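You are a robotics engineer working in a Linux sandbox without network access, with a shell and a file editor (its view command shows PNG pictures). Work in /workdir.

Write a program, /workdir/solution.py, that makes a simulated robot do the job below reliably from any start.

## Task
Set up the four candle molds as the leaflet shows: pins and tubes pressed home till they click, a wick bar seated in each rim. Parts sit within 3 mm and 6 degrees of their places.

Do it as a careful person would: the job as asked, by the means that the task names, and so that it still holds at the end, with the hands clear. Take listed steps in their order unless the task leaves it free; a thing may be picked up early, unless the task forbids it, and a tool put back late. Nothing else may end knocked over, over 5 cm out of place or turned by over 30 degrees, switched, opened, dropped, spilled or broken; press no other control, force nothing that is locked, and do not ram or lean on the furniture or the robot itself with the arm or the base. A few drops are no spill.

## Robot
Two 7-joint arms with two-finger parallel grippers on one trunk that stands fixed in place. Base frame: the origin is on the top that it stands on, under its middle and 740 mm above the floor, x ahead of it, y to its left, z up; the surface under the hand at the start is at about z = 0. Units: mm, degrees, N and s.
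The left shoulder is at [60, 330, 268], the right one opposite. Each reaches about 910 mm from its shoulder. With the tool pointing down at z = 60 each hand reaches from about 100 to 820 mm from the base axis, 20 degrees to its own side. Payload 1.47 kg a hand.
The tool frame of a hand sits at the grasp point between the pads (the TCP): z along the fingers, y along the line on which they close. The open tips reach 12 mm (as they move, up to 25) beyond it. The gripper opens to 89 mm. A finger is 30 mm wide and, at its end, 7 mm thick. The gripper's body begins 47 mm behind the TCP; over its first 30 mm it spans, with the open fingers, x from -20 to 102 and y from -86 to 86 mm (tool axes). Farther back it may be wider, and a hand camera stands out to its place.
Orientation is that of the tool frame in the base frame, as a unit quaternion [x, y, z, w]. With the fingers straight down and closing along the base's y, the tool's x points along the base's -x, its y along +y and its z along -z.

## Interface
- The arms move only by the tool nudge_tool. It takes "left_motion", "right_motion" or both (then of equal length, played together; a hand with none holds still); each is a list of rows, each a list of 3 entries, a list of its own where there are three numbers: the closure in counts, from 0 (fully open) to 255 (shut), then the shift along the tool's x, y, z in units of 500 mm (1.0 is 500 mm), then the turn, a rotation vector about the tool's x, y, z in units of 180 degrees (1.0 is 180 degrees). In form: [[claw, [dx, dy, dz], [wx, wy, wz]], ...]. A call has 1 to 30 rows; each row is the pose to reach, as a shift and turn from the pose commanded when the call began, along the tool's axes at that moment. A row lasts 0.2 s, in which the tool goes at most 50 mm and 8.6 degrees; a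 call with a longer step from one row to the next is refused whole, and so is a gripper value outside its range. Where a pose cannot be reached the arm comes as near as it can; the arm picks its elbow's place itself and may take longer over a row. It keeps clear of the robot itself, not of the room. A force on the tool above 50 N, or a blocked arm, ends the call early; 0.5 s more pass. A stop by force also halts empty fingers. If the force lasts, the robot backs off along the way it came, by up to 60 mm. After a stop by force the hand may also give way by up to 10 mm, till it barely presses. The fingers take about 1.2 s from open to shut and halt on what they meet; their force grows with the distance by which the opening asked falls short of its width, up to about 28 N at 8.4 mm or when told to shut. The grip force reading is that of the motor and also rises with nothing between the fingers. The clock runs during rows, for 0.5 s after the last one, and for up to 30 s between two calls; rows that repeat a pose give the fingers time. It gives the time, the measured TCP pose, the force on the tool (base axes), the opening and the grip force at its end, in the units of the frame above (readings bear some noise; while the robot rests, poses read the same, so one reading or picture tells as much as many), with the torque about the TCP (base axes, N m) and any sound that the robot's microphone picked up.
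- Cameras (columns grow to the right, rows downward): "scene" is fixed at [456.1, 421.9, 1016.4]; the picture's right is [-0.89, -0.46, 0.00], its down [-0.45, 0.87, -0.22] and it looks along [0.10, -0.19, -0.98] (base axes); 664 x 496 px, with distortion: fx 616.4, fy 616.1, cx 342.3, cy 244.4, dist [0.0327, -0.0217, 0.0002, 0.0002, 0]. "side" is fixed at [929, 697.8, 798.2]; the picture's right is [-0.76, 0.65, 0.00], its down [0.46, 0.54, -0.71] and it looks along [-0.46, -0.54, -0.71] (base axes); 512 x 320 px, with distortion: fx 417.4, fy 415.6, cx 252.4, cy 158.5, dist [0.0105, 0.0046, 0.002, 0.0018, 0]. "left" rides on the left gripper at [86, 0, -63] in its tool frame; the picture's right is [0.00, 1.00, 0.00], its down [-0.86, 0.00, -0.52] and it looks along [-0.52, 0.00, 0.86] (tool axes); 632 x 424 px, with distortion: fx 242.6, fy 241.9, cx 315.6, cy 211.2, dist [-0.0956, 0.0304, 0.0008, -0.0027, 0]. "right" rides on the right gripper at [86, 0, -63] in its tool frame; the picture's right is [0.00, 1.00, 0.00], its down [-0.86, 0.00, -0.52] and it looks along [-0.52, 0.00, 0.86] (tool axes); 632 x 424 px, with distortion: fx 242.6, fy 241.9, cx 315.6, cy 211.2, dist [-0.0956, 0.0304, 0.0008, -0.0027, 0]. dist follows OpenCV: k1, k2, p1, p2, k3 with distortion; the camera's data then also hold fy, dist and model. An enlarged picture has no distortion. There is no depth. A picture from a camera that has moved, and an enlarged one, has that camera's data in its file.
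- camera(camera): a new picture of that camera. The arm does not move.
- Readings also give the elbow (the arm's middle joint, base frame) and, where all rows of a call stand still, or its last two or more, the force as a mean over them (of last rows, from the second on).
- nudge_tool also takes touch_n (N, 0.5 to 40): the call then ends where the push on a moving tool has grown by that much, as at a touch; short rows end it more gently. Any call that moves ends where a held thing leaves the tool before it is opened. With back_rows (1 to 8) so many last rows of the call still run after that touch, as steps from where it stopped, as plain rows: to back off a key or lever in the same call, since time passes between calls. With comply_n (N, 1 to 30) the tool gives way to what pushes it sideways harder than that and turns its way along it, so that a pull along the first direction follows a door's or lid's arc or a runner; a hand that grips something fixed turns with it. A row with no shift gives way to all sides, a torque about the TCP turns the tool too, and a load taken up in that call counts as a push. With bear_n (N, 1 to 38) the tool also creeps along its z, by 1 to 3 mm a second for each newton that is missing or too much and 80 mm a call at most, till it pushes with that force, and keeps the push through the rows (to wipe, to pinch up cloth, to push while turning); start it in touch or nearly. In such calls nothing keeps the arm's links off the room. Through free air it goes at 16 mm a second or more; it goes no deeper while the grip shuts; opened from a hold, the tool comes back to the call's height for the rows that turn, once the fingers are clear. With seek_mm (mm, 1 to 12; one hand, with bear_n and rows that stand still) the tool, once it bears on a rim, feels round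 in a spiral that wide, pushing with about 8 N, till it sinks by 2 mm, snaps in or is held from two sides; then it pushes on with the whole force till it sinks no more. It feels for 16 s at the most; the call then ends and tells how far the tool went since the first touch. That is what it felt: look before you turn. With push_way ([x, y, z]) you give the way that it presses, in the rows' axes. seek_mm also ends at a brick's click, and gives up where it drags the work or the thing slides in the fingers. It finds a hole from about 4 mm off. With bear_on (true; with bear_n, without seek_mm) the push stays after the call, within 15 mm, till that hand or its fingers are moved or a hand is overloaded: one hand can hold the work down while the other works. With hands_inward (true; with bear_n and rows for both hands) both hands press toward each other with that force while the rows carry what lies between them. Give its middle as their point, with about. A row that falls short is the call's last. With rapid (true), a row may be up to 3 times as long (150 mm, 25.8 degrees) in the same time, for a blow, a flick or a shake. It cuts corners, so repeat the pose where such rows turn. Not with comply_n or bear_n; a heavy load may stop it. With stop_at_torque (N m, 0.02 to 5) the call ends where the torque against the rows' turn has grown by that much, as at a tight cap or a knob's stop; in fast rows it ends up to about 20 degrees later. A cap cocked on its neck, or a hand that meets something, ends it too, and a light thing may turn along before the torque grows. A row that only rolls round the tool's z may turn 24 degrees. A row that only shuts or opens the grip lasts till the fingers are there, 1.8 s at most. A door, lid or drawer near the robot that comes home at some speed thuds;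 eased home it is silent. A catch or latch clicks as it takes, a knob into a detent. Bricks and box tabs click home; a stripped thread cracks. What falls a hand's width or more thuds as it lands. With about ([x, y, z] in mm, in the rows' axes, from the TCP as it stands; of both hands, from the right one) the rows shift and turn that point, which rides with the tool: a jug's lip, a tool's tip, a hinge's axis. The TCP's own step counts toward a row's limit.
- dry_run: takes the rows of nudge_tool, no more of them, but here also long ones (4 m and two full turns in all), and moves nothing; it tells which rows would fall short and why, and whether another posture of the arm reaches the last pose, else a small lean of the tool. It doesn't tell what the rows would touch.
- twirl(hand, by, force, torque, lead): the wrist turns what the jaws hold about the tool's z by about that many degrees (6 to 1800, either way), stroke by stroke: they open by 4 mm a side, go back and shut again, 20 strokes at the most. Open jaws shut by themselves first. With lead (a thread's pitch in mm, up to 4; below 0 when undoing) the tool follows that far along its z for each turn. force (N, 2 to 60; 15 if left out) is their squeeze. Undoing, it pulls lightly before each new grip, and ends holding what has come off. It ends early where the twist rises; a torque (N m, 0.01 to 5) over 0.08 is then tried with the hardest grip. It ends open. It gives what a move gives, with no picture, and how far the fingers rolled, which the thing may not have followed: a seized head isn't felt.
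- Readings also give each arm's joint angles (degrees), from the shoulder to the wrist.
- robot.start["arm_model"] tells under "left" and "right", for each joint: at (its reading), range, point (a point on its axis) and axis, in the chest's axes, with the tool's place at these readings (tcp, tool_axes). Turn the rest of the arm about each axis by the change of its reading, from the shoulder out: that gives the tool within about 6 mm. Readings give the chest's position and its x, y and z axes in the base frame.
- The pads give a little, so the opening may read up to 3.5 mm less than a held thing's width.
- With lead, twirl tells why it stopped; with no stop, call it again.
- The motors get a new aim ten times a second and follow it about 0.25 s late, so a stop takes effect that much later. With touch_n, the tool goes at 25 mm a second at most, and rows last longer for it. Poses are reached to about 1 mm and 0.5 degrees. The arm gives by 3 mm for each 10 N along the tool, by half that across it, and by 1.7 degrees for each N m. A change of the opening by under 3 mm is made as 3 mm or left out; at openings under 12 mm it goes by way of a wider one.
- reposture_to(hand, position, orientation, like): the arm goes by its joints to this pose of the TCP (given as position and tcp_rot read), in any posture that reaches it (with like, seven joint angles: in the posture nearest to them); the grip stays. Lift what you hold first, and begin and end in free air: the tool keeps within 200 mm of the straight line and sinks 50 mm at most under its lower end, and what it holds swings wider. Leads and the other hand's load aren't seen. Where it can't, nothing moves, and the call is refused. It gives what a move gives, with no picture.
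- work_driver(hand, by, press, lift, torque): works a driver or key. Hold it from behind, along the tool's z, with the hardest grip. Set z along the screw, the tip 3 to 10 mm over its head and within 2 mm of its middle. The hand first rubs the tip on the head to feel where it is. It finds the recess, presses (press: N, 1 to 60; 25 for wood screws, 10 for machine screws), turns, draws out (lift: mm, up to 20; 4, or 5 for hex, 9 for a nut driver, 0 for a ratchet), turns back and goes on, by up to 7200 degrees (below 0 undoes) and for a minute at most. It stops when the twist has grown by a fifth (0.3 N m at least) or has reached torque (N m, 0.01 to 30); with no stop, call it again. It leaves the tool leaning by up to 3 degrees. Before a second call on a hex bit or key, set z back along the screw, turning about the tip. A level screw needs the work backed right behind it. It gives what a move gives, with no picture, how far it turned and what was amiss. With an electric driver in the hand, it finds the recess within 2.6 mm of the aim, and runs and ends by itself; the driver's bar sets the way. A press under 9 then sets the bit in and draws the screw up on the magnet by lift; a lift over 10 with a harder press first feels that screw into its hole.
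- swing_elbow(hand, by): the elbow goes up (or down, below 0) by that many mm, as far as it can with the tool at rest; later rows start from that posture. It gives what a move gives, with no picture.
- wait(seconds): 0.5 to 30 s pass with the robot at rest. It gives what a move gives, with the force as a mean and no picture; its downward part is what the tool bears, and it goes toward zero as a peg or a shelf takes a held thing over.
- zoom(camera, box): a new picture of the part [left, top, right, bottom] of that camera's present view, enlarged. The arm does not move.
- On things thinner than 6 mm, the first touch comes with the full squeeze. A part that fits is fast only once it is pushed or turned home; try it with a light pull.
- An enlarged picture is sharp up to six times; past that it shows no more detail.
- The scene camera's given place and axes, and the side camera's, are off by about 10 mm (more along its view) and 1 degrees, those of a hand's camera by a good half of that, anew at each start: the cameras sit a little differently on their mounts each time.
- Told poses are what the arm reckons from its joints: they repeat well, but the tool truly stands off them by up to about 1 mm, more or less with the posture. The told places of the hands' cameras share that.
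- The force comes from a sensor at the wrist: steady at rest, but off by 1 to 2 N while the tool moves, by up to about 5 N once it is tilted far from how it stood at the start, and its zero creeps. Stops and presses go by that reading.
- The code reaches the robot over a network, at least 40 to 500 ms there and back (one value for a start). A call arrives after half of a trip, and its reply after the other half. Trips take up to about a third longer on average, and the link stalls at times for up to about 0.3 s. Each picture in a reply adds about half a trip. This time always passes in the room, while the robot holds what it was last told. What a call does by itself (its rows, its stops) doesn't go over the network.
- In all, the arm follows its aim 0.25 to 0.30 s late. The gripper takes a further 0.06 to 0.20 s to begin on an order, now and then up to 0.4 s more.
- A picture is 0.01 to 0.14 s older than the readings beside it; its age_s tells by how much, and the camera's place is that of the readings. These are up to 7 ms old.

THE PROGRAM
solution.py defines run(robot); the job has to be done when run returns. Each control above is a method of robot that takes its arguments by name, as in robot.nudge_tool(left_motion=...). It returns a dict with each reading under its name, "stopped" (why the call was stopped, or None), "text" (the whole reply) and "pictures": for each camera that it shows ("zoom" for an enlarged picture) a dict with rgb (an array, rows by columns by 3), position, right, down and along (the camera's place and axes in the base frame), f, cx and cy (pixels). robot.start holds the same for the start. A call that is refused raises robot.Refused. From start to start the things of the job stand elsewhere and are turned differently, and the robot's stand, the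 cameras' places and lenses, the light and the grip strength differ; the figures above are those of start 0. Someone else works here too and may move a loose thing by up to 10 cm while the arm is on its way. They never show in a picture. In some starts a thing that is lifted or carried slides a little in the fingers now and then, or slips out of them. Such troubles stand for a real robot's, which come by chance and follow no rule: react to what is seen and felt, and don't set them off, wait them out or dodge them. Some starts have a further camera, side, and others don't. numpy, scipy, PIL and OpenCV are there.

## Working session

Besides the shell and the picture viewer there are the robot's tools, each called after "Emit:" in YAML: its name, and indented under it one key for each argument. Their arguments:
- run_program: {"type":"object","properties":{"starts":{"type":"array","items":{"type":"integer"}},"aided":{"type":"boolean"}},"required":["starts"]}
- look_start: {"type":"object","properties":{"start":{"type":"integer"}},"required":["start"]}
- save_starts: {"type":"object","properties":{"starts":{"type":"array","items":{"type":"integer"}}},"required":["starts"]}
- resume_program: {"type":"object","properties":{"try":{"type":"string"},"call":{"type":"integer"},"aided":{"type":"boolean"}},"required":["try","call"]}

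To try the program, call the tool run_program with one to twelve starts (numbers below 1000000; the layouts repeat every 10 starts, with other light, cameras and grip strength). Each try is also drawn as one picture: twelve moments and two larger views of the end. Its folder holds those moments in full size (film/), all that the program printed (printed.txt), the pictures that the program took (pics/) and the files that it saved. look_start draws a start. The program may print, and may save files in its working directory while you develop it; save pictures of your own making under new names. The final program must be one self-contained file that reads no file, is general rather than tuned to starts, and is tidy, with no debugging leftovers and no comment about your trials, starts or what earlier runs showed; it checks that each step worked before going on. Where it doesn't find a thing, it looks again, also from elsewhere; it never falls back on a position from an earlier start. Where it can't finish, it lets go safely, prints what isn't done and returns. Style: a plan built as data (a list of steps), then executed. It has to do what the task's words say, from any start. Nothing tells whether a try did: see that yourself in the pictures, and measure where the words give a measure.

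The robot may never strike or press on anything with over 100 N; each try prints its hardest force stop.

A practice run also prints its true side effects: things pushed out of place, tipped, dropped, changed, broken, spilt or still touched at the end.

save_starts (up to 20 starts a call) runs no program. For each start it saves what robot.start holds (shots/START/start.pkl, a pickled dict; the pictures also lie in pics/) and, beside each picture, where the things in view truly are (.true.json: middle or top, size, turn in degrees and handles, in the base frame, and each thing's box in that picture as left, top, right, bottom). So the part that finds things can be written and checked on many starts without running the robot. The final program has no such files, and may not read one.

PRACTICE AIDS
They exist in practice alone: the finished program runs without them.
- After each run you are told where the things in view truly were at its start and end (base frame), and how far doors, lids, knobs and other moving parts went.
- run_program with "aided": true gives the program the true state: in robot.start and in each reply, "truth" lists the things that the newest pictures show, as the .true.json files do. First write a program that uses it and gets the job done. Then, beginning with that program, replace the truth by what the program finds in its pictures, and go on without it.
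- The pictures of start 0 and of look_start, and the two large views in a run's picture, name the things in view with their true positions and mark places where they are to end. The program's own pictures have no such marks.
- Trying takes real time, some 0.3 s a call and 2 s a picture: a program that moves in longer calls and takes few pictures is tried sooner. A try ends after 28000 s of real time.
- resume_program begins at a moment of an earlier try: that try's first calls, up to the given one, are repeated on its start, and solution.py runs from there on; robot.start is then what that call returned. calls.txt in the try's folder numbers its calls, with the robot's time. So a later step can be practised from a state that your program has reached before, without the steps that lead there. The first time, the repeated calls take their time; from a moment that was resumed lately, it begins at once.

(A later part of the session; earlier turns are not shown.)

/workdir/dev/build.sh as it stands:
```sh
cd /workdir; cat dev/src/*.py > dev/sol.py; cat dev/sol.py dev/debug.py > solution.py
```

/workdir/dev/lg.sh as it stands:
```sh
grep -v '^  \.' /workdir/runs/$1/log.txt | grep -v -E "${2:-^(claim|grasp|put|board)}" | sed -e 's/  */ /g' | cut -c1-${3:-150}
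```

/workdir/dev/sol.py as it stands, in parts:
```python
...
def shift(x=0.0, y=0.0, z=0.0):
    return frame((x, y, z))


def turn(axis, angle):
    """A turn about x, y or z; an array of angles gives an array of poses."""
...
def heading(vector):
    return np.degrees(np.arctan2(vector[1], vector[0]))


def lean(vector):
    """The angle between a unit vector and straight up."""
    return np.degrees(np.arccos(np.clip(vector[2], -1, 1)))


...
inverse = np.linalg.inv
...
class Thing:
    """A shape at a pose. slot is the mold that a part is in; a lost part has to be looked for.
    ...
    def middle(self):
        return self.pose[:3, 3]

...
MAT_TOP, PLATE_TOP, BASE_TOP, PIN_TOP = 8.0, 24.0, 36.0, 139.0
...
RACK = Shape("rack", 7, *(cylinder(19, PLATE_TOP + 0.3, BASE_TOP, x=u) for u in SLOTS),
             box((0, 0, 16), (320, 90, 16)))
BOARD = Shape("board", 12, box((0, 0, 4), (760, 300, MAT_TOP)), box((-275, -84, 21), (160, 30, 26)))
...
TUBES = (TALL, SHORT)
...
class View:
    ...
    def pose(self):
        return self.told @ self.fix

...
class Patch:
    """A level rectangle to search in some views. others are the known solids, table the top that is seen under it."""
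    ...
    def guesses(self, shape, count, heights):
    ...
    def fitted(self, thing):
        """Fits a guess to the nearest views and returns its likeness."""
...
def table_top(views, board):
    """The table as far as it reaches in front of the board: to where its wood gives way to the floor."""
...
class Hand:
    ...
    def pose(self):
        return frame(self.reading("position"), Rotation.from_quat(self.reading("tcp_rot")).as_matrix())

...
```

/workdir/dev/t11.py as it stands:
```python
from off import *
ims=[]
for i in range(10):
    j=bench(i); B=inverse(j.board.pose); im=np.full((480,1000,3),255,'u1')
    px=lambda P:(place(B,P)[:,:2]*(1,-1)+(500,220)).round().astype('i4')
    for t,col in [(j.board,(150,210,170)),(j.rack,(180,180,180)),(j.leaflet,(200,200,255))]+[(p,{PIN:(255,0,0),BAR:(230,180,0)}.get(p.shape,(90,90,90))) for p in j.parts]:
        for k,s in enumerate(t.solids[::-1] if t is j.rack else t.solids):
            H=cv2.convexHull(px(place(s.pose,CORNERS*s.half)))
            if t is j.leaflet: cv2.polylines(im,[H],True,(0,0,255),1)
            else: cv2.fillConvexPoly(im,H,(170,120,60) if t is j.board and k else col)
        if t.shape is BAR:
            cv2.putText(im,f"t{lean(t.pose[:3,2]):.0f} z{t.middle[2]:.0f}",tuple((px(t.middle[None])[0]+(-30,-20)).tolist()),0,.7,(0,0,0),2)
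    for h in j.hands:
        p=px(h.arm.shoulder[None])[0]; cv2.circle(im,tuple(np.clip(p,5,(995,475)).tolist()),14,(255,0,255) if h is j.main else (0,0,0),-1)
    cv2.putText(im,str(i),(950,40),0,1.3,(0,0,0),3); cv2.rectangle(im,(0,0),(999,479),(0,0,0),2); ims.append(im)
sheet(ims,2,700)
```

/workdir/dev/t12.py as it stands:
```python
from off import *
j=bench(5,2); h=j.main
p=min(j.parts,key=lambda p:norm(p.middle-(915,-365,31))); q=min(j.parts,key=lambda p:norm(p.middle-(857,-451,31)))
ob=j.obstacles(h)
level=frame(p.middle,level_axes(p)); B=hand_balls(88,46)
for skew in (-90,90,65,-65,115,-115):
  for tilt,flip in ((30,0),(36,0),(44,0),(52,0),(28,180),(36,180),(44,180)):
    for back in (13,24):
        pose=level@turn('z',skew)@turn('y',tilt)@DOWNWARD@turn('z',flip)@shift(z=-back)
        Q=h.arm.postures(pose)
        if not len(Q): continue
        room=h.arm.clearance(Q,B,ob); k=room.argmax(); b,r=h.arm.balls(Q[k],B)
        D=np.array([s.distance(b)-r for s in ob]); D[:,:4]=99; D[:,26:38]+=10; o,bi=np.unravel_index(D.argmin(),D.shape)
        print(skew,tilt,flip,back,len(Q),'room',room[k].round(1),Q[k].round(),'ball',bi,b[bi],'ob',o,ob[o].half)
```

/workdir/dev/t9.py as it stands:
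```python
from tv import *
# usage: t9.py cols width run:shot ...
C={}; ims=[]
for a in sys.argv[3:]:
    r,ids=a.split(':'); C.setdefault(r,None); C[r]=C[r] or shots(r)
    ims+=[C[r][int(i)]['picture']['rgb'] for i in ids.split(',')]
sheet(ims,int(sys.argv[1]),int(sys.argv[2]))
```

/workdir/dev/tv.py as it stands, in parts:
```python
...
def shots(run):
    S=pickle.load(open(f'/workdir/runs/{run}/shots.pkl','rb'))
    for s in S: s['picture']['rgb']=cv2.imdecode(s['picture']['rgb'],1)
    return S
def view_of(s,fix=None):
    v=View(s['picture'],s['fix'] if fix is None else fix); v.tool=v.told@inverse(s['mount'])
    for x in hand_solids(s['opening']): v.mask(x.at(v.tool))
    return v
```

```bash
cd /workdir/dev; python t11.py; python t12.py | sort -k7 -n -r | head -20
```

```text
65 44 180 24 35 room -10.0 [ 28.  96. -83.  49.  98.  37. 168.] ball 20 [ 663.4 -341.4  166.2] ob 22 [ 2.   2.  57.5]
65 44 0 24 53 room -10.0 [ 28.  96. -83.  49.  98.  37. -12.] ball 20 [ 663.4 -341.4  166.2] ob 22 [ 2.   2.  57.5]
65 52 0 24 76 room -14.8 [ -4.  71.  -1.  54. -66.   8.  72.] ball 8 [ 197.5 -330.3  315.2] ob 26 [215.    6.5 154. ]
90 44 180 24 37 room -16.4 [ 23.  92. -77.  50. 118.  48. 126.] ball 20 [ 661.8 -384.5  163.9] ob 24 [ 2.   2.  57.5]
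90 44 0 24 53 room -16.4 [ 23.  92. -77.  50. 118.  48. -54.] ball 20 [ 661.8 -384.5  163.9] ob 24 [ 2.   2.  57.5]
65 44 0 13 44 room -20.5 [ 20.  86. -53.  44.  64.  24.  -6.] ball 8 [ 192.6 -271.1  277.2] ob 26 [215.    6.5 154. ]
65 52 0 13 67 room -23.4 [ -4.  75.  -1.  50. -60.   8.  66.] ball 8 [ 200.1 -329.9  306.7] ob 26 [215.    6.5 154. ]
65 44 180 13 28 room -24.3 [  -5.   75.    7.   46.  -40.   18. -138.] ball 8 [ 200.6 -333.2  304.8] ob 26 [215.    6.5 154. ]
90 52 0 24 84 room -25.4 [-153. -111.   73.   60.  155.   55.  -51.] ball 19 [ 597.  -368.   121.3] ob 23 [23. 23. 45.]
90 36 180 24 24 room -25.9 [ -6.  76.   5.  40.   9.  30. 156.] ball 8 [ 201.1 -334.5  302.7] ob 26 [215.    6.5 154. ]
90 36 0 24 35 room -25.9 [ -6.  76.   5.  40.   9.  30. -24.] ball 8 [ 201.1 -334.5  302.7] ob 26 [215.    6.5 154. ]
65 36 0 24 36 room -26.5 [ 19.  96. -90.  35.  95.  49.  -3.] ball 8 [ 193.5 -274.4  253.5] ob 26 [215.    6.5 154. ]
65 36 180 24 19 room -27.1 [  -6.   77.   13.   39.  -33.   32. -150.] ball 8 [ 201.4 -334.8  301.4] ob 26 [215.    6.5 154. ]
90 44 180 13 30 room -28.3 [ 19.  94. -79.  43. 118.  46. 129.] ball 20 [ 669.2 -387.9  155. ] ob 24 [ 2.   2.  57.5]
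90 44 0 13 44 room -28.3 [ 19.  94. -79.  43. 118.  46. -51.] ball 20 [ 669.2 -387.9  155. ] ob 24 [ 2.   2.  57.5]
90 52 0 13 71 room -29.2 [ -8.  74.  15.  53.  36.   4. -57.] ball 20 [ 654.7 -381.2  122. ] ob 23 [23. 23. 45.]
65 36 180 13 8 room -42.3 [  -9.  106.  142.   26. -158.   62. -156.] ball 9 [ 245.7 -358.2  215.7] ob 26 [215.    6.5 154. ]
65 36 0 13 8 room -42.3 [  -9.  106.  142.   26. -158.   62.   24.] ball 9 [ 245.7 -358.2  215.7] ob 26 [215.    6.5 154. ]
115 52 0 24 29 room -48.0 [ -8.  82.  -4.  32.  64.  42. -84.] ball 13 [ 343.9 -442.4  264. ] ob 26 [215.    6.5 154. ]
```

View /workdir/dev/a.png

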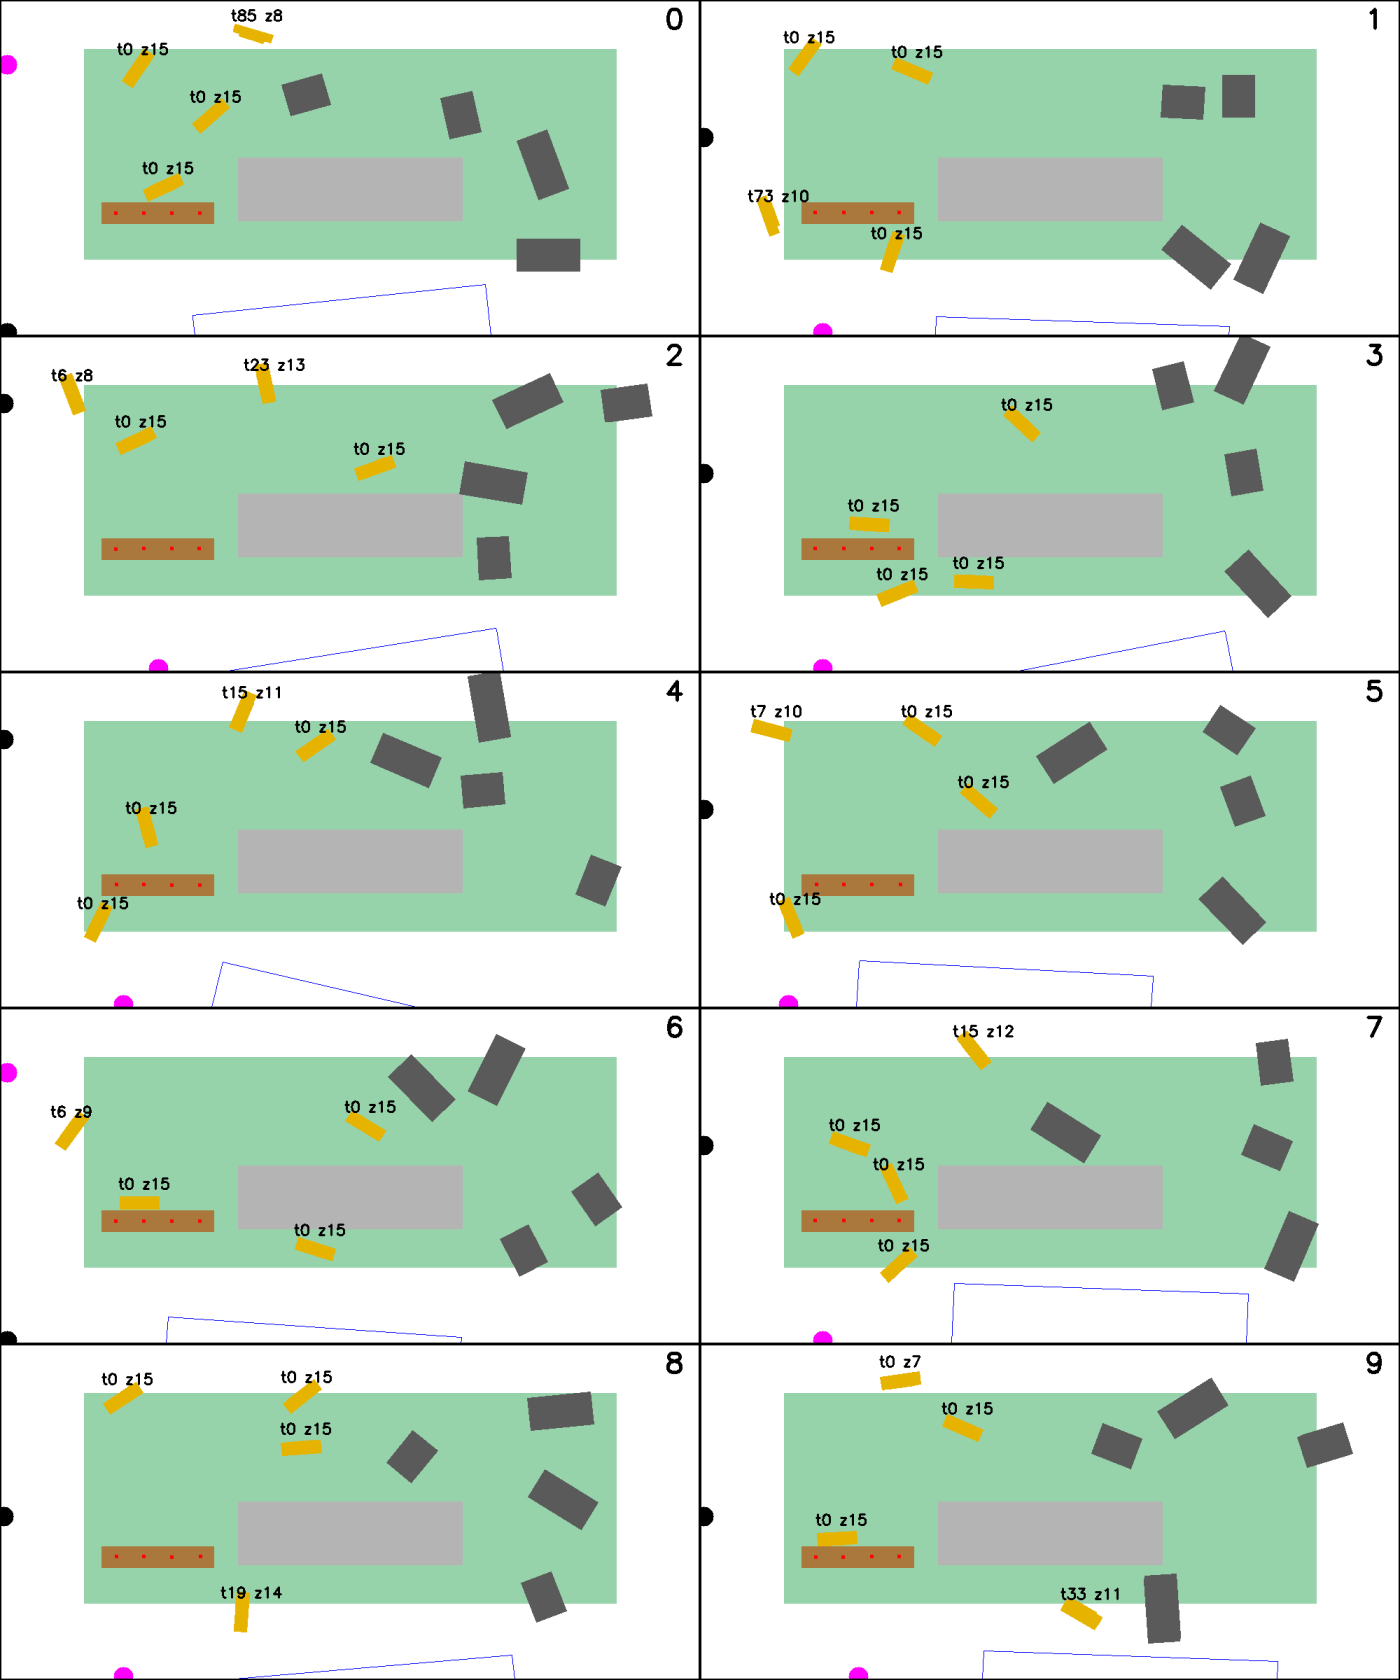

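```bash
cd /workdir/dev; cat fake.py | head -50; sed -e 's/bench(5,2)/bench(5,0)/' -e 's/(-90,90,65,-65,115,-115)/(90,78,65,50,36)/' -e 's/((30,0),(36,0),(44,0),(52,0),(28,180),(36,180),(44,180))/((36,0),(44,0),(52,0),(60,0),(36,180),(44,180))/' t12.py > t13.py; python t13.py | sort -k7 -n -r | head -20
```

```text
from tv import *
import sol
class Refused(Exception): pass
class Fake:
    Refused=Refused
    def __init__(s,i):
        s.start=pickle.load(open(f'/workdir/shots/{i}/start.pkl','rb')); s.o=dict(s.start); s.o['text']=''; s.o['stopped']=None; s.n=0
    def setq(s,h,q):
        T=Arm(h).tool(np.array(q)); s.o=dict(s.o); s.o[h+'_joint angles']=list(q); s.o[h+'_position']=T[:3,3].tolist(); s.o[h+'_tcp_rot']=Rotation.from_matrix(T[:3,:3]).as_quat().tolist(); s.n+=1
        return s.o
    def reposture_to(s,hand,position,orientation,like): return s.setq(hand,like)
    def wait(s,seconds): return s.o
    def camera(s,camera): return s.o
if __name__=='__main__':
  sol.calibrate=lambda v,r:(np.eye(4),r)
  for i in list(range(10))+[12,15,22,25,35]:
    f=Fake(i); t0=time.time(); b=Bench(f); b.find_layout(); h=b.main; L=[]
    vf=b.view_from
    def spy(*a):
        r=vf(*a); L.append((*r,int(h.pose[2,3]))); return r
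    b.view_from=spy
    b.overview(h); b.gauge_camera(h); print(i,h.side,f.n,round(time.time()-t0,1),L)
  print(b.other(h).pose[:3],b.other(h).posture)
50 60 0 24 76 room 6.6 [ 32.  98. -74.  53.  60.  14.  30.] ball 38 [ 846.7 -393.5   57.5] ob 19 [23. 23. 30.]
50 52 0 24 60 room 1.5 [ 30. 101. -87.  48.  79.  30.  21.] ball 38 [ 850.4 -395.5   63.6] ob 19 [23. 23. 30.]
50 60 0 13 67 room -2.3 [ 28.  98. -72.  49.  52.  13.  36.] ball 38 [ 855.1 -398.1   52. ] ob 19 [23. 23. 30.]
65 44 180 24 35 room -3.8 [ 28.  96. -83.  49.  98.  37. 168.] ball 42 [ 865.2 -412.4   69.1] ob 19 [23. 23. 30.]
65 44 0 24 53 room -3.8 [ 28.  96. -83.  49.  98.  37. -12.] ball 38 [ 865.2 -412.4   69.1] ob 19 [23. 23. 30.]
65 52 0 24 76 room -5.5 [ 32. 100. -85.  54. 110.  29. -18.] ball 38 [ 860.4 -411.2   63.6] ob 19 [23. 23. 30.]
78 44 180 24 45 room -6.2 [ 27.  95. -83.  51. 114.  42. 144.] ball 42 [ 877.2 -422.3   69.1] ob 19 [23. 23. 30.]
78 44 0 24 52 room -6.2 [ 27.  95. -83.  51. 114.  42. -36.] ball 38 [ 877.2 -422.3   69.1] ob 19 [23. 23. 30.]
90 52 0 24 84 room -6.4 [ 28. 101. -90.  58. 142.  49. -60.] ball 38 [ 885.1 -429.9   63.6] ob 19 [23. 23. 30.]
50 52 0 13 49 room -8.4 [ 26.  97. -75.  43.  62.  25.  27.] ball 8 [ 185.  -258.   250.4] ob 26 [215.    6.5 154. ]
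36 60 0 24 35 room -8.5 [ 26.  99. -80.  38.  33.  33.  66.] ball 8 [ 184.4 -258.3  245.7] ob 26 [215.    6.5 154. ]
65 60 0 24 144 room -8.8 [ 33. 101. -78.  53. 116.  16. -27.] ball 38 [ 856.4 -410.2   57.5] ob 19 [23. 23. 30.]
78 52 0 24 74 room -10.0 [ 31. 107. -98.  59. 139.  43. -39.] ball 38 [ 872.2 -422.3   63.6] ob 19 [23. 23. 30.]
65 52 0 13 67 room -10.2 [ 28. 100. -82.  48. 104.  26. -15.] ball 38 [ 868.9 -413.3   56.9] ob 19 [23. 23. 30.]
90 52 0 13 71 room -10.6 [ 25.  99. -86.  52. 139.  46. -60.] ball 38 [ 893.6 -428.2   56.9] ob 19 [23. 23. 30.]
65 60 0 13 120 room -11.4 [ 28.  98. -70.  46. 104.  11. -24.] ball 38 [ 865.7 -412.5   52. ] ob 19 [23. 23. 30.]
50 44 180 24 46 room -11.6 [  25.   98.  -87.   40.   78.   40. -159.] ball 8 [ 186.4 -260.9  248.8] ob 26 [215.    6.5 154. ]
50 44 0 24 46 room -11.6 [ 25.  98. -87.  40.  78.  40.  21.] ball 8 [ 186.4 -260.9  248.8] ob 26 [215.    6.5 154. ]
90 60 0 13 113 room -12.2 [ 28. 106. -93.  57. 158.  45. -66.] ball 38 [ 890.4 -428.9   52. ] ob 19 [23. 23. 30.]
78 52 0 13 66 room -12.4 [ 28. 105. -95.  53. 135.  39. -39.] ball 38 [ 880.9 -422.4   56.9] ob 19 [23. 23. 30.]
```

```bash
cd /workdir/dev; sh lg.sh 025_start3 'zzzz' 170 | head -24; sh lg.sh 025_start3 'zzzz' 190 | tail -42
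```

```text
=== STEP survey [] 0 call 0
claim wick pin [335.5 -97. 65.5] y45.8 t0.7 T[335.0, -97.0, 66.0] y135.0 t1 0.81
claim wick pin [ 363.7 -125.3 65.5] y61.6 t1.3 T[363.0, -125.0, 66.0] y135.0 t1 0.75
claim wick pin [ 392.1 -153.8 65.4] y46.5 t1.3 T[391.0, -153.0, 66.0] y135.0 t1 0.74
claim wick pin [306.7 -68.9 65.4] y40.2 t1.2 T[306.0, -68.0, 66.0] y135.0 t1 0.64
claim short tube [ 816.3 -425.2 31.6] y54.5 t90.5 T[816.0, -424.0, 31.0] y-35.0 t90 0.66
claim tall tube [ 718.2 -551.5 31. ] y87.9 t89.9 T[718.0, -551.0, 31.0] y178.0 t90 0.62
claim short tube [ 832.3 -265.2 31.3] y58.7 t89.3 T[832.0, -265.0, 31.0] y149.0 t90 0.62
claim wick bar [ 433.6 -263.1 14.6] y-47.1 t3.5 T[433.0, -262.0, 15.0] y133.0 t0 0.85
claim wick bar [385.6 -99.1 15. ] y-48.2 t3.0 T[385.0, -98.0, 15.0] y132.0 t0 0.83
claim wick bar [ 642.2 -152.3 15.7] y92.7 t7.8 T[641.0, -151.0, 15.0] y-88.0 t0 0.8
claim wick bar [ 344.9 -196.7 14.8] y-22.4 t3.0 T[344.0, -196.0, 15.0] y157.0 t0 0.8
board [ 603.2 -246.7 -0. ] y-44.9 t0.0 T[602.0, -246.0, 17.0] y135.0 t0 rack [ 568. -282.3 -0. ] y-45.0 t0.0 T[567.0, -282.0, 22.0] y135.0 t0 leaflet [ 407.8 -529.8 0. ] 
=== STEP search [] 0 call 49
claim short tube [ 627.9 -319.7 49.8] y44.8 t92.4 T[832.0, -265.0, 31.0] y149.0 t90 0.34
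claim tall tube [ 626.4 -334. 49.4] y45.1 t102.9 T[718.0, -551.0, 31.0] y178.0 t90 0.37
claim tall tube [ 920.1 -319.3 29. ] y19.6 t97.1 T[919.0, -318.0, 28.0] y-70.0 t82 0.58
=== STEP fill ['wick pin', (2, 3, 1, 0)] 0 call 73
grasp wick pin [ 392.1 -153.8 65.4] y46.5 t1.3 T[391.0, -153.0, 66.0] y135.0 t1 cost 0 tilt 1 open 24 (2.5, 6) True [ 16. -13. 12. 140. 3. 54. -109.]
locate wick pin [ 392.3 -153.8 65.3] y56.7 t1.4 T[391.0, -153.0, 66.0] y135.0 t1 0.75 moved [ 0.2 0.1 -0. ]
grasp wick pin [ 392.3 -153.8 65.3] y56.7 t1.4 T[391.0, -153.0, 66.0] y135.0 t1 cost 0 tilt 1 open 24 (2.5, 6) True [ 13. -13. 15. 140. 3. 54. -109.]
fill wick pin 2 [ -2. 16. 5. 107. -2. 57. -132.]
tip [-0.8 0.4 0. ] 0.57
mold [-0.7 0.3 0. ] 0.47
grasp short tube [ 816.3 -425.2 31.6] y54.5 t90.5 T[816.0, -424.0, 32.0] y-35.0 t90 cost 0.3 tilt 51 open 70 (43, 49) False [ -11. 63. -19. 56. 75. 68. -108.]
locate short tube [ 816.9 -426.4 32.3] y55.4 t89.7 T[816.0, -424.0, 32.0] y-35.0 t90 0.7 moved [ 0.6 -1.2 0.7]
grasp short tube [ 816.9 -426.4 32.3] y55.4 t89.7 T[816.0, -424.0, 32.0] y-35.0 t90 cost 0.0 tilt 52 open 70 (43, 49) False [ -8. 66. -27. 53. 83. 73. -108.]
put [ 574.8 -147.7 8. ] cost 2.1 [ 31. 66. -18. 40. 4. 112. -22.]
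in hand [[-0.5 -0.1 1.2]
 [ 0. -0.1 -0. ]] 0.78
down at 1.4
locate short tube [ 577.5 -147.1 38.9] y-112.7 t0.2 T[575.0, -147.0, 38.0] y-51.0 t0 0.69 moved [ 3.2 0.2 -0.5]
grasp short tube [ 577.5 -147.1 38.9] y-112.7 t0.2 T[575.0, -147.0, 38.0] y-51.0 t0 cost 0 tilt 0 open 68 (43, 49) True [ 22. 20. -3. 106. 2. 53. 93.]
locate short tube [ 575.5 -149.4 40.8] y-105.7 t0.1 T[575.0, -147.0, 38.0] y-51.0 t0 0.84 moved [-2. -2.2 1.9]
grasp short tube [ 575.5 -149.4 40.8] y-105.7 t0.1 T[575.0, -147.0, 38.0] y-51.0 t0 cost 0 tilt 0 open 68 (43, 49) True [ 22. 20. -3. 107. 1. 53. 93.]
fill short tube 3 [ 2. 24. -7. 84. 3. 72. 70.]
in hand [[-2.2 -0.1 1. ]
 [-0.1 0.2 0. ]] 0.76
mold [ 0.2 -0.6 0. ] 0.87
lowered 0 0 2.9 above floor 1.3 torque [-0.03, 0.01, -0.02]
touch 0.7
 bear 12 [ 0.5 0.2 -0.6] [ 0.3 0. 10. ] 36.8 0
 bear 17 [-0. -0.1 -0.1] [-1.9 0.3 16.9] 32.1 0
 bear 22 [-0.3 0.2 -1.3] [-1.2 1.1 21.2] 32.8 1
FILLED short tube [ 650.8 -365.7 54. ] y-16.3 t0.0 T[650.0, -364.0, 54.0] y-49.0 t0
=== STEP fill ['wick bar', (3, 2, 1, 0)] 0 call 568
grasp wick bar [ 642.2 -152.3 15.7] y92.7 t7.8 T[641.0, -151.0, 15.0] y-88.0 t0 cost 0.0 tilt 8 open 34 (16, 20) True [ 20. 29. -3. 102. -0. 41. 105.]
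locate wick bar [ 641.1 -152.3 15.4] y92.4 t0.2 T[641.0, -151.0, 15.0] y-88.0 t0 0.97 moved [-1.1 0.1 -0.3]
grasp wick bar [ 641.1 -152.3 15.4] y92.4 t0.2 T[641.0, -151.0, 15.0] y-88.0 t0 cost 0.0 tilt 0 open 34 (16, 20) True [ 16. 35. 1. 91. -0. 54. 105.]
fill wick bar 3 [ 2. 25. -7. 89. 3. 66. 40.]
in hand [[-2.3 -0.1 0.3]
 [ 0. 0.1 0. ]] 0.81
mold [-0.2 -0.3 0.1] 0.62
lowered 0 0 56.7 above floor inf torque [-0.04, 0.05, -0.02]
lowered 1 0 57.2 above floor inf torque [-0.02, 0.05, -0.02]
lowered -1 0 0.1 above floor inf torque [-0.04, 0.04, -0.01]
FILLED wick bar [ 650.5 -365.3 87. ] y135.0 t0.0 T[650.0, -365.0, 87.0] y-45.0 t0
=== STEP fill ['wick bar', (3, 2, 1, 0)] 0 call 604
!!! SETBACK the wick bar is out of reach
=== STEP fill ['wick bar', (3, 2, 1, 0)] 1 call 607
!!! SETBACK the wick bar is out of reach
=== STEP fill ['wick bar', (3, 2, 1, 0)] 2 call 607
!!! SETBACK the wick bar is out of reach
=== STEP fill ['wick bar', (3, 2, 1, 0)] 3 call 607
!!! SETBACK the wick bar is out of reach
real 989 cpu 55 calls 607 shots 66
```

```bash
cd /workdir/dev; cat tv.py t6.py; python t9.py 3 520 025_start3:0,1,2,3,4,5,6,7,8
```

```text
import sys,pickle,json,time; sys.path.insert(0,'/workdir/dev')
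from sol import *
from PIL import Image
np.set_printoptions(precision=1,suppress=True,linewidth=170)
def draw(view,items,k=1,crop=None):
    im=cv2.resize(view.rgb,None,fx=k,fy=k,interpolation=cv2.INTER_CUBIC).clip(0,255).astype('u1')
    for shape,pose,*col in items:
        o=Outline(shape,pose,view,())
        for p in view.project(place(pose,o.points)): cv2.circle(im,tuple(((p+.5)*k*8-4).astype(int).tolist()),8,col[0] if col else (255,0,255),-1,cv2.LINE_AA,3)
    return im
def sheet(ims,cols,w,out='/workdir/dev/a.png'):
    ims=[cv2.resize(i,(w,round(i.shape[0]*w/i.shape[1])),interpolation=cv2.INTER_AREA) for i in ims]; h=max(i.shape[0] for i in ims)
    o=np.zeros((h*((len(ims)+cols-1)//cols),w*cols,3),'u1')
    for n,i in enumerate(ims): o[h*(n//cols):h*(n//cols)+i.shape[0],w*(n%cols):w*(n%cols+1)]=i
    Image.fromarray(o).save(out)
def truthof(i):
    import geo; return geo.load(i%10)
def start_views(s):
    V=[]
    blk={}
    for h in ('left','right'):
        a=Arm(h); b,r=a.balls(np.array(s[h+'_joint angles']),hand_balls(89)[FINGER_BALLS:]); blk[h]=[box(c,[1.7*k]*3) for c,k in zip(b,r)]
    for c,p in s['pictures'].items():
        B=[x for h in blk if h!=c for x in blk[h]]
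        if c in blk: B+=[x.at(frame(s[c+'_position'],Rotation.from_quat(s[c+'_tcp_rot']).as_matrix())) for x in hand_solids(89)]+blk[c][:12]
        V.append(View(p,blockers=B))
    return V
def shots(run):
    S=pickle.load(open(f'/workdir/runs/{run}/shots.pkl','rb'))
    for s in S: s['picture']['rgb']=cv2.imdecode(s['picture']['rgb'],1)
    return S
def view_of(s,fix=None):
    v=View(s['picture'],s['fix'] if fix is None else fix); v.tool=v.told@inverse(s['mount'])
    for x in hand_solids(s['opening']): v.mask(x.at(v.tool))
    return v
from tv import *
import geo
np.set_printoptions(precision=1)
ims=[];OUT={}
for i in range(20,30):
    S=shots(f'017_start{i}'); fix=S[8]['fix']; V=[view_of(s,fix) for s in S[:9]]; board,rack,leaf=[Thing(a,b) for a,b in zip((BOARD,RACK,LEAFLET),S[8]['layout'])]; T=truthof(i); t0=time.time()
    board.pose,sb=fit(BOARD,rack.pose@shift(y=50),V,[6,6,.5,0,0,1.5],rack.solids+leaf.solids)
    leaf.pose,_=face_fit(V,'grey',LEAFLET.solids[0],[leaf.pose]*8,[15,15,0,0,0,3])
    leaf.pose,sl=fit(LEAFLET,leaf.pose,V,[5,5,0,0,0,1])
    table=table_top(V,board.pose)
    print(i,'edge',(inverse(board.pose)@table.pose)[1,3]+1000)
    others=board.solids+rack.solids+leaf.solids; items=[(BOARD,board.pose),(RACK,rack.pose),(LEAFLET,leaf.pose)]
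    for shapes in ((BAR,),TUBES):
        t0=time.time(); D=Patch(V,board.pose,(480,240),others,table).detect(shapes,7); o=''
        for th,sc in D[:6]:
            c=[t for t in T if th.shape.name.split()[-1] in t['name']]; t=min(c,key=lambda t:norm(t['centre']-th.middle)); e=norm(t['centre']-th.middle)
            if e>25: o+=f' | X {sc:.2f}'; continue
            ye=(heading(th.pose[:,0 if th.shape is BAR else 2])-t['yaw']-(th.shape is not BAR)*90+90)%180-90
            o+=f" | {sc:.2f} e{e:.0f} y{ye:.0f} t{lean(th.pose[:3,2]):.0f}/{t['tilt']}"+('' if th.shape.name[:4]==t['name'][:4] else ' KIND'); items.append((th.shape,th.pose))
        OUT.setdefault(i%10,[]).extend((th.shape.name,th.pose) for th,sc in D[:4])
        print('   ',round(time.time()-t0,1),o)
pickle.dump(OUT,open('fitted.pkl','wb'))
```

View /workdir/dev/a.png

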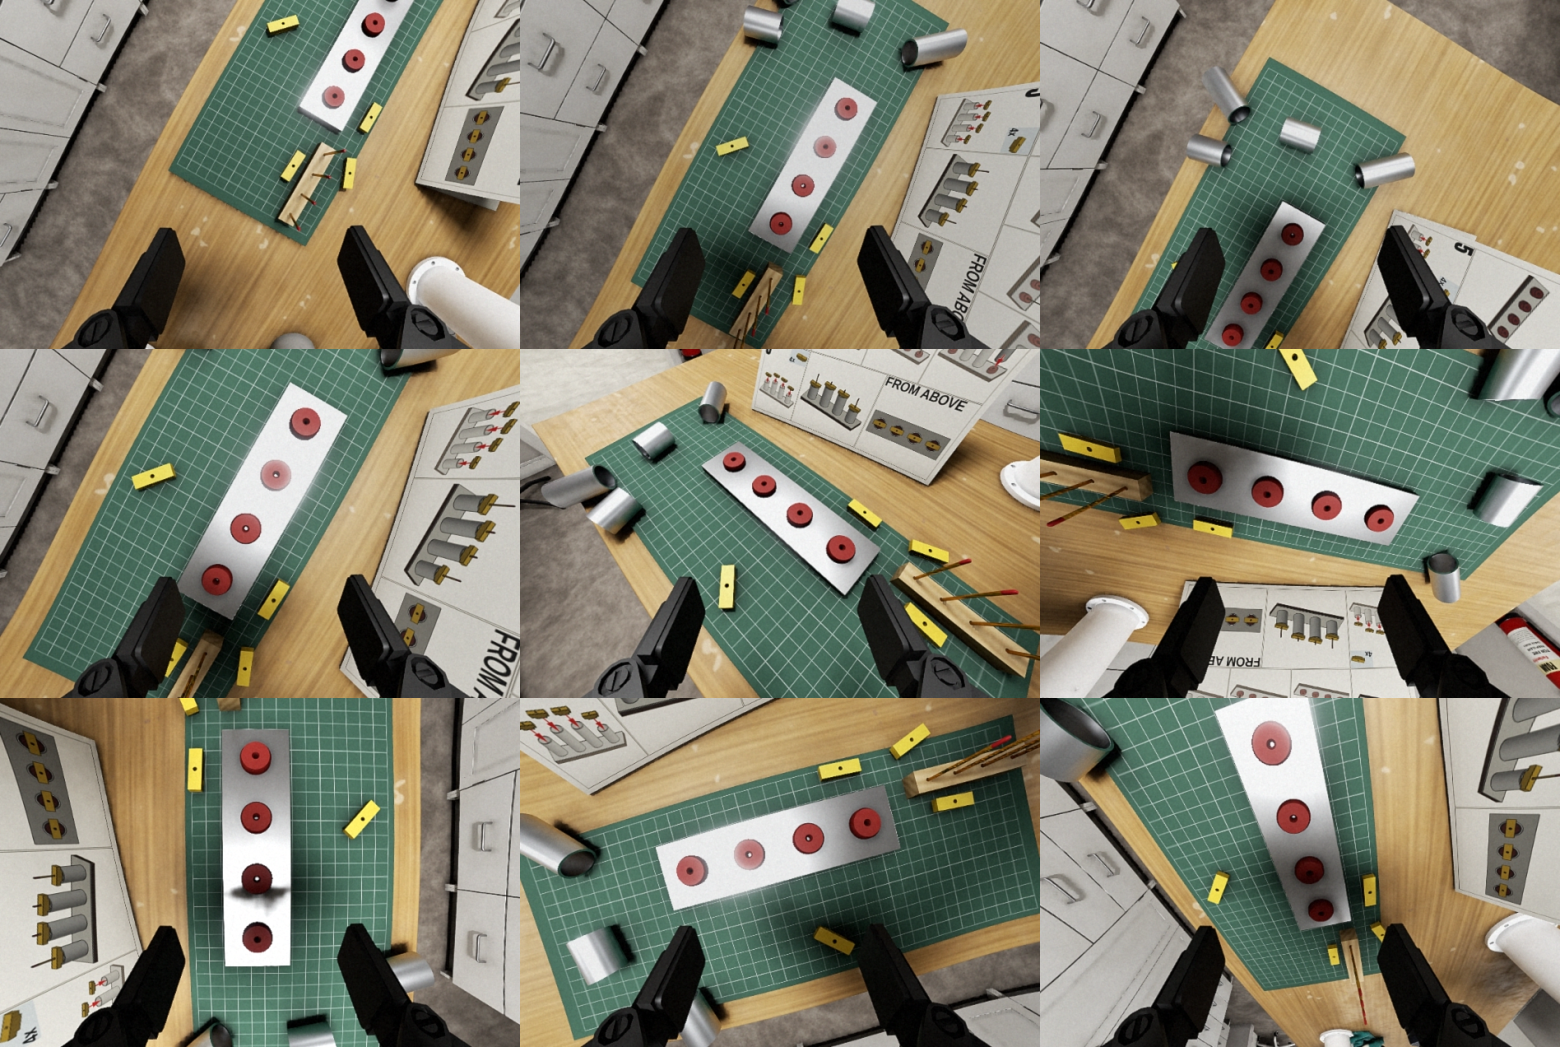

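```bash
cd /workdir/dev; sh build.sh; cat > t14.py <<'E'
from tv import *
import sol; sol.log=lambda *a:None
S=shots('025_start3'); fix=S[12]['fix']; V=[view_of(s,fix) for s in S[:9]]
B=shift(603.2,-246.7)@turn('z',-44.9); board,rack=Thing(BOARD,B),Thing(RACK,shift(568,-282.3)@turn('z',-45))
table=table_top(V,B); print((inverse(B)@table.pose)[1,3]+1000)
P=Patch(V,B,(480,240),board.solids+rack.solids,table)
for shape in TUBES:
    for g in P.guesses(shape,7,(MAT_TOP,)):
        t=Thing(shape,g); g0=t.middle.copy(); h0=heading(g[:3,2]); sc=P.fitted(t); print(shape.name,g0,round(h0),'->',t.middle,round(heading(t.pose[:3,2])),round(lean(t.pose[:3,2])),round(sc,2))
E
python t14.py
```

```text
197.9999999999999
tall tube [ 722.6 -568.9   30. ] 87 -> [ 718.2 -551.5   31. ] 88 90 0.59
tall tube [ 840.8 -263.3   30. ] 63 -> [ 840.2 -252.4   31.9] 59 89 0.54
tall tube [ 597.4 -545.8   30. ] -45 -> [ 579.4 -540.2   26.5] -20 84 0.38
tall tube [ 662.8 -378.1   30. ] 39 -> [ 662.5 -379.1   20.7] 40 99 0.54
tall tube [ 819.9 -437.2   30. ] 63 -> [ 806.7 -436.4   32.8] 55 90 0.47
tall tube [ 516.2 -227.8   30. ] 39 -> [ 515.3 -230.8   24.1] 47 105 0.44
tall tube [ 473.7 -185.4   30. ] 39 -> [ 474.9 -187.3   25.5] 48 98 0.51
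tall tube [ 887.7 -198.5   53. ] 0 -> [ 889.8 -200.4   53.1] 70 0 0.0
tall tube [385.  214.3  53. ] 0 -> [385.1 213.4  53.4] -101 0 0.0
tall tube [ 261.9 -192.5   53. ] 0 -> [ 261.7 -193.6   52.4] -11 0 0.0
tall tube [ 845.6 -350.6   53. ] 0 -> [ 845.6 -349.7   51.6] -166 0 0.21
short tube [ 819.9 -428.8   30. ] 51 -> [ 816.2 -425.1   31.8] 55 91 0.65
short tube [ 836.6 -267.5   30. ] 63 -> [ 832.4 -265.2   31.7] 59 89 0.65
short tube [ 722.6 -577.4   30. ] 87 -> [ 720.2 -545.8   26.4] 83 95 0.41
short tube [ 917.3 -326.8   30. ] 123 -> [ 927.5 -336.    29.7] 130 92 0.0
short tube [ 608.  -556.4   30. ] -45 -> [ 605.7 -550.9   27.6] -51 99 0.0
short tube [ 673.4 -354.8   30. ] -45 -> [ 671.9 -355.6   21.6] -45 92 0.31
short tube [ 641.6 -386.6   30. ] -45 -> [ 642.3 -387.1   24.8] -45 93 0.3
short tube [ 859.6 -301.1   38. ] 0 -> [ 858.4 -302.2   38.5] 176 0 0.23
short tube [ 935.7 -309.8   38. ] 0 -> [ 936.4 -307.    38.6] -42 0 0.21
short tube [ 856.2 -350.6   38. ] 0 -> [ 858.9 -359.2   38. ] 96 0 0.22
short tube [ 799.7 -396.6   38. ] 0 -> [ 799.8 -393.3   38.6] -103 0 0.0
```

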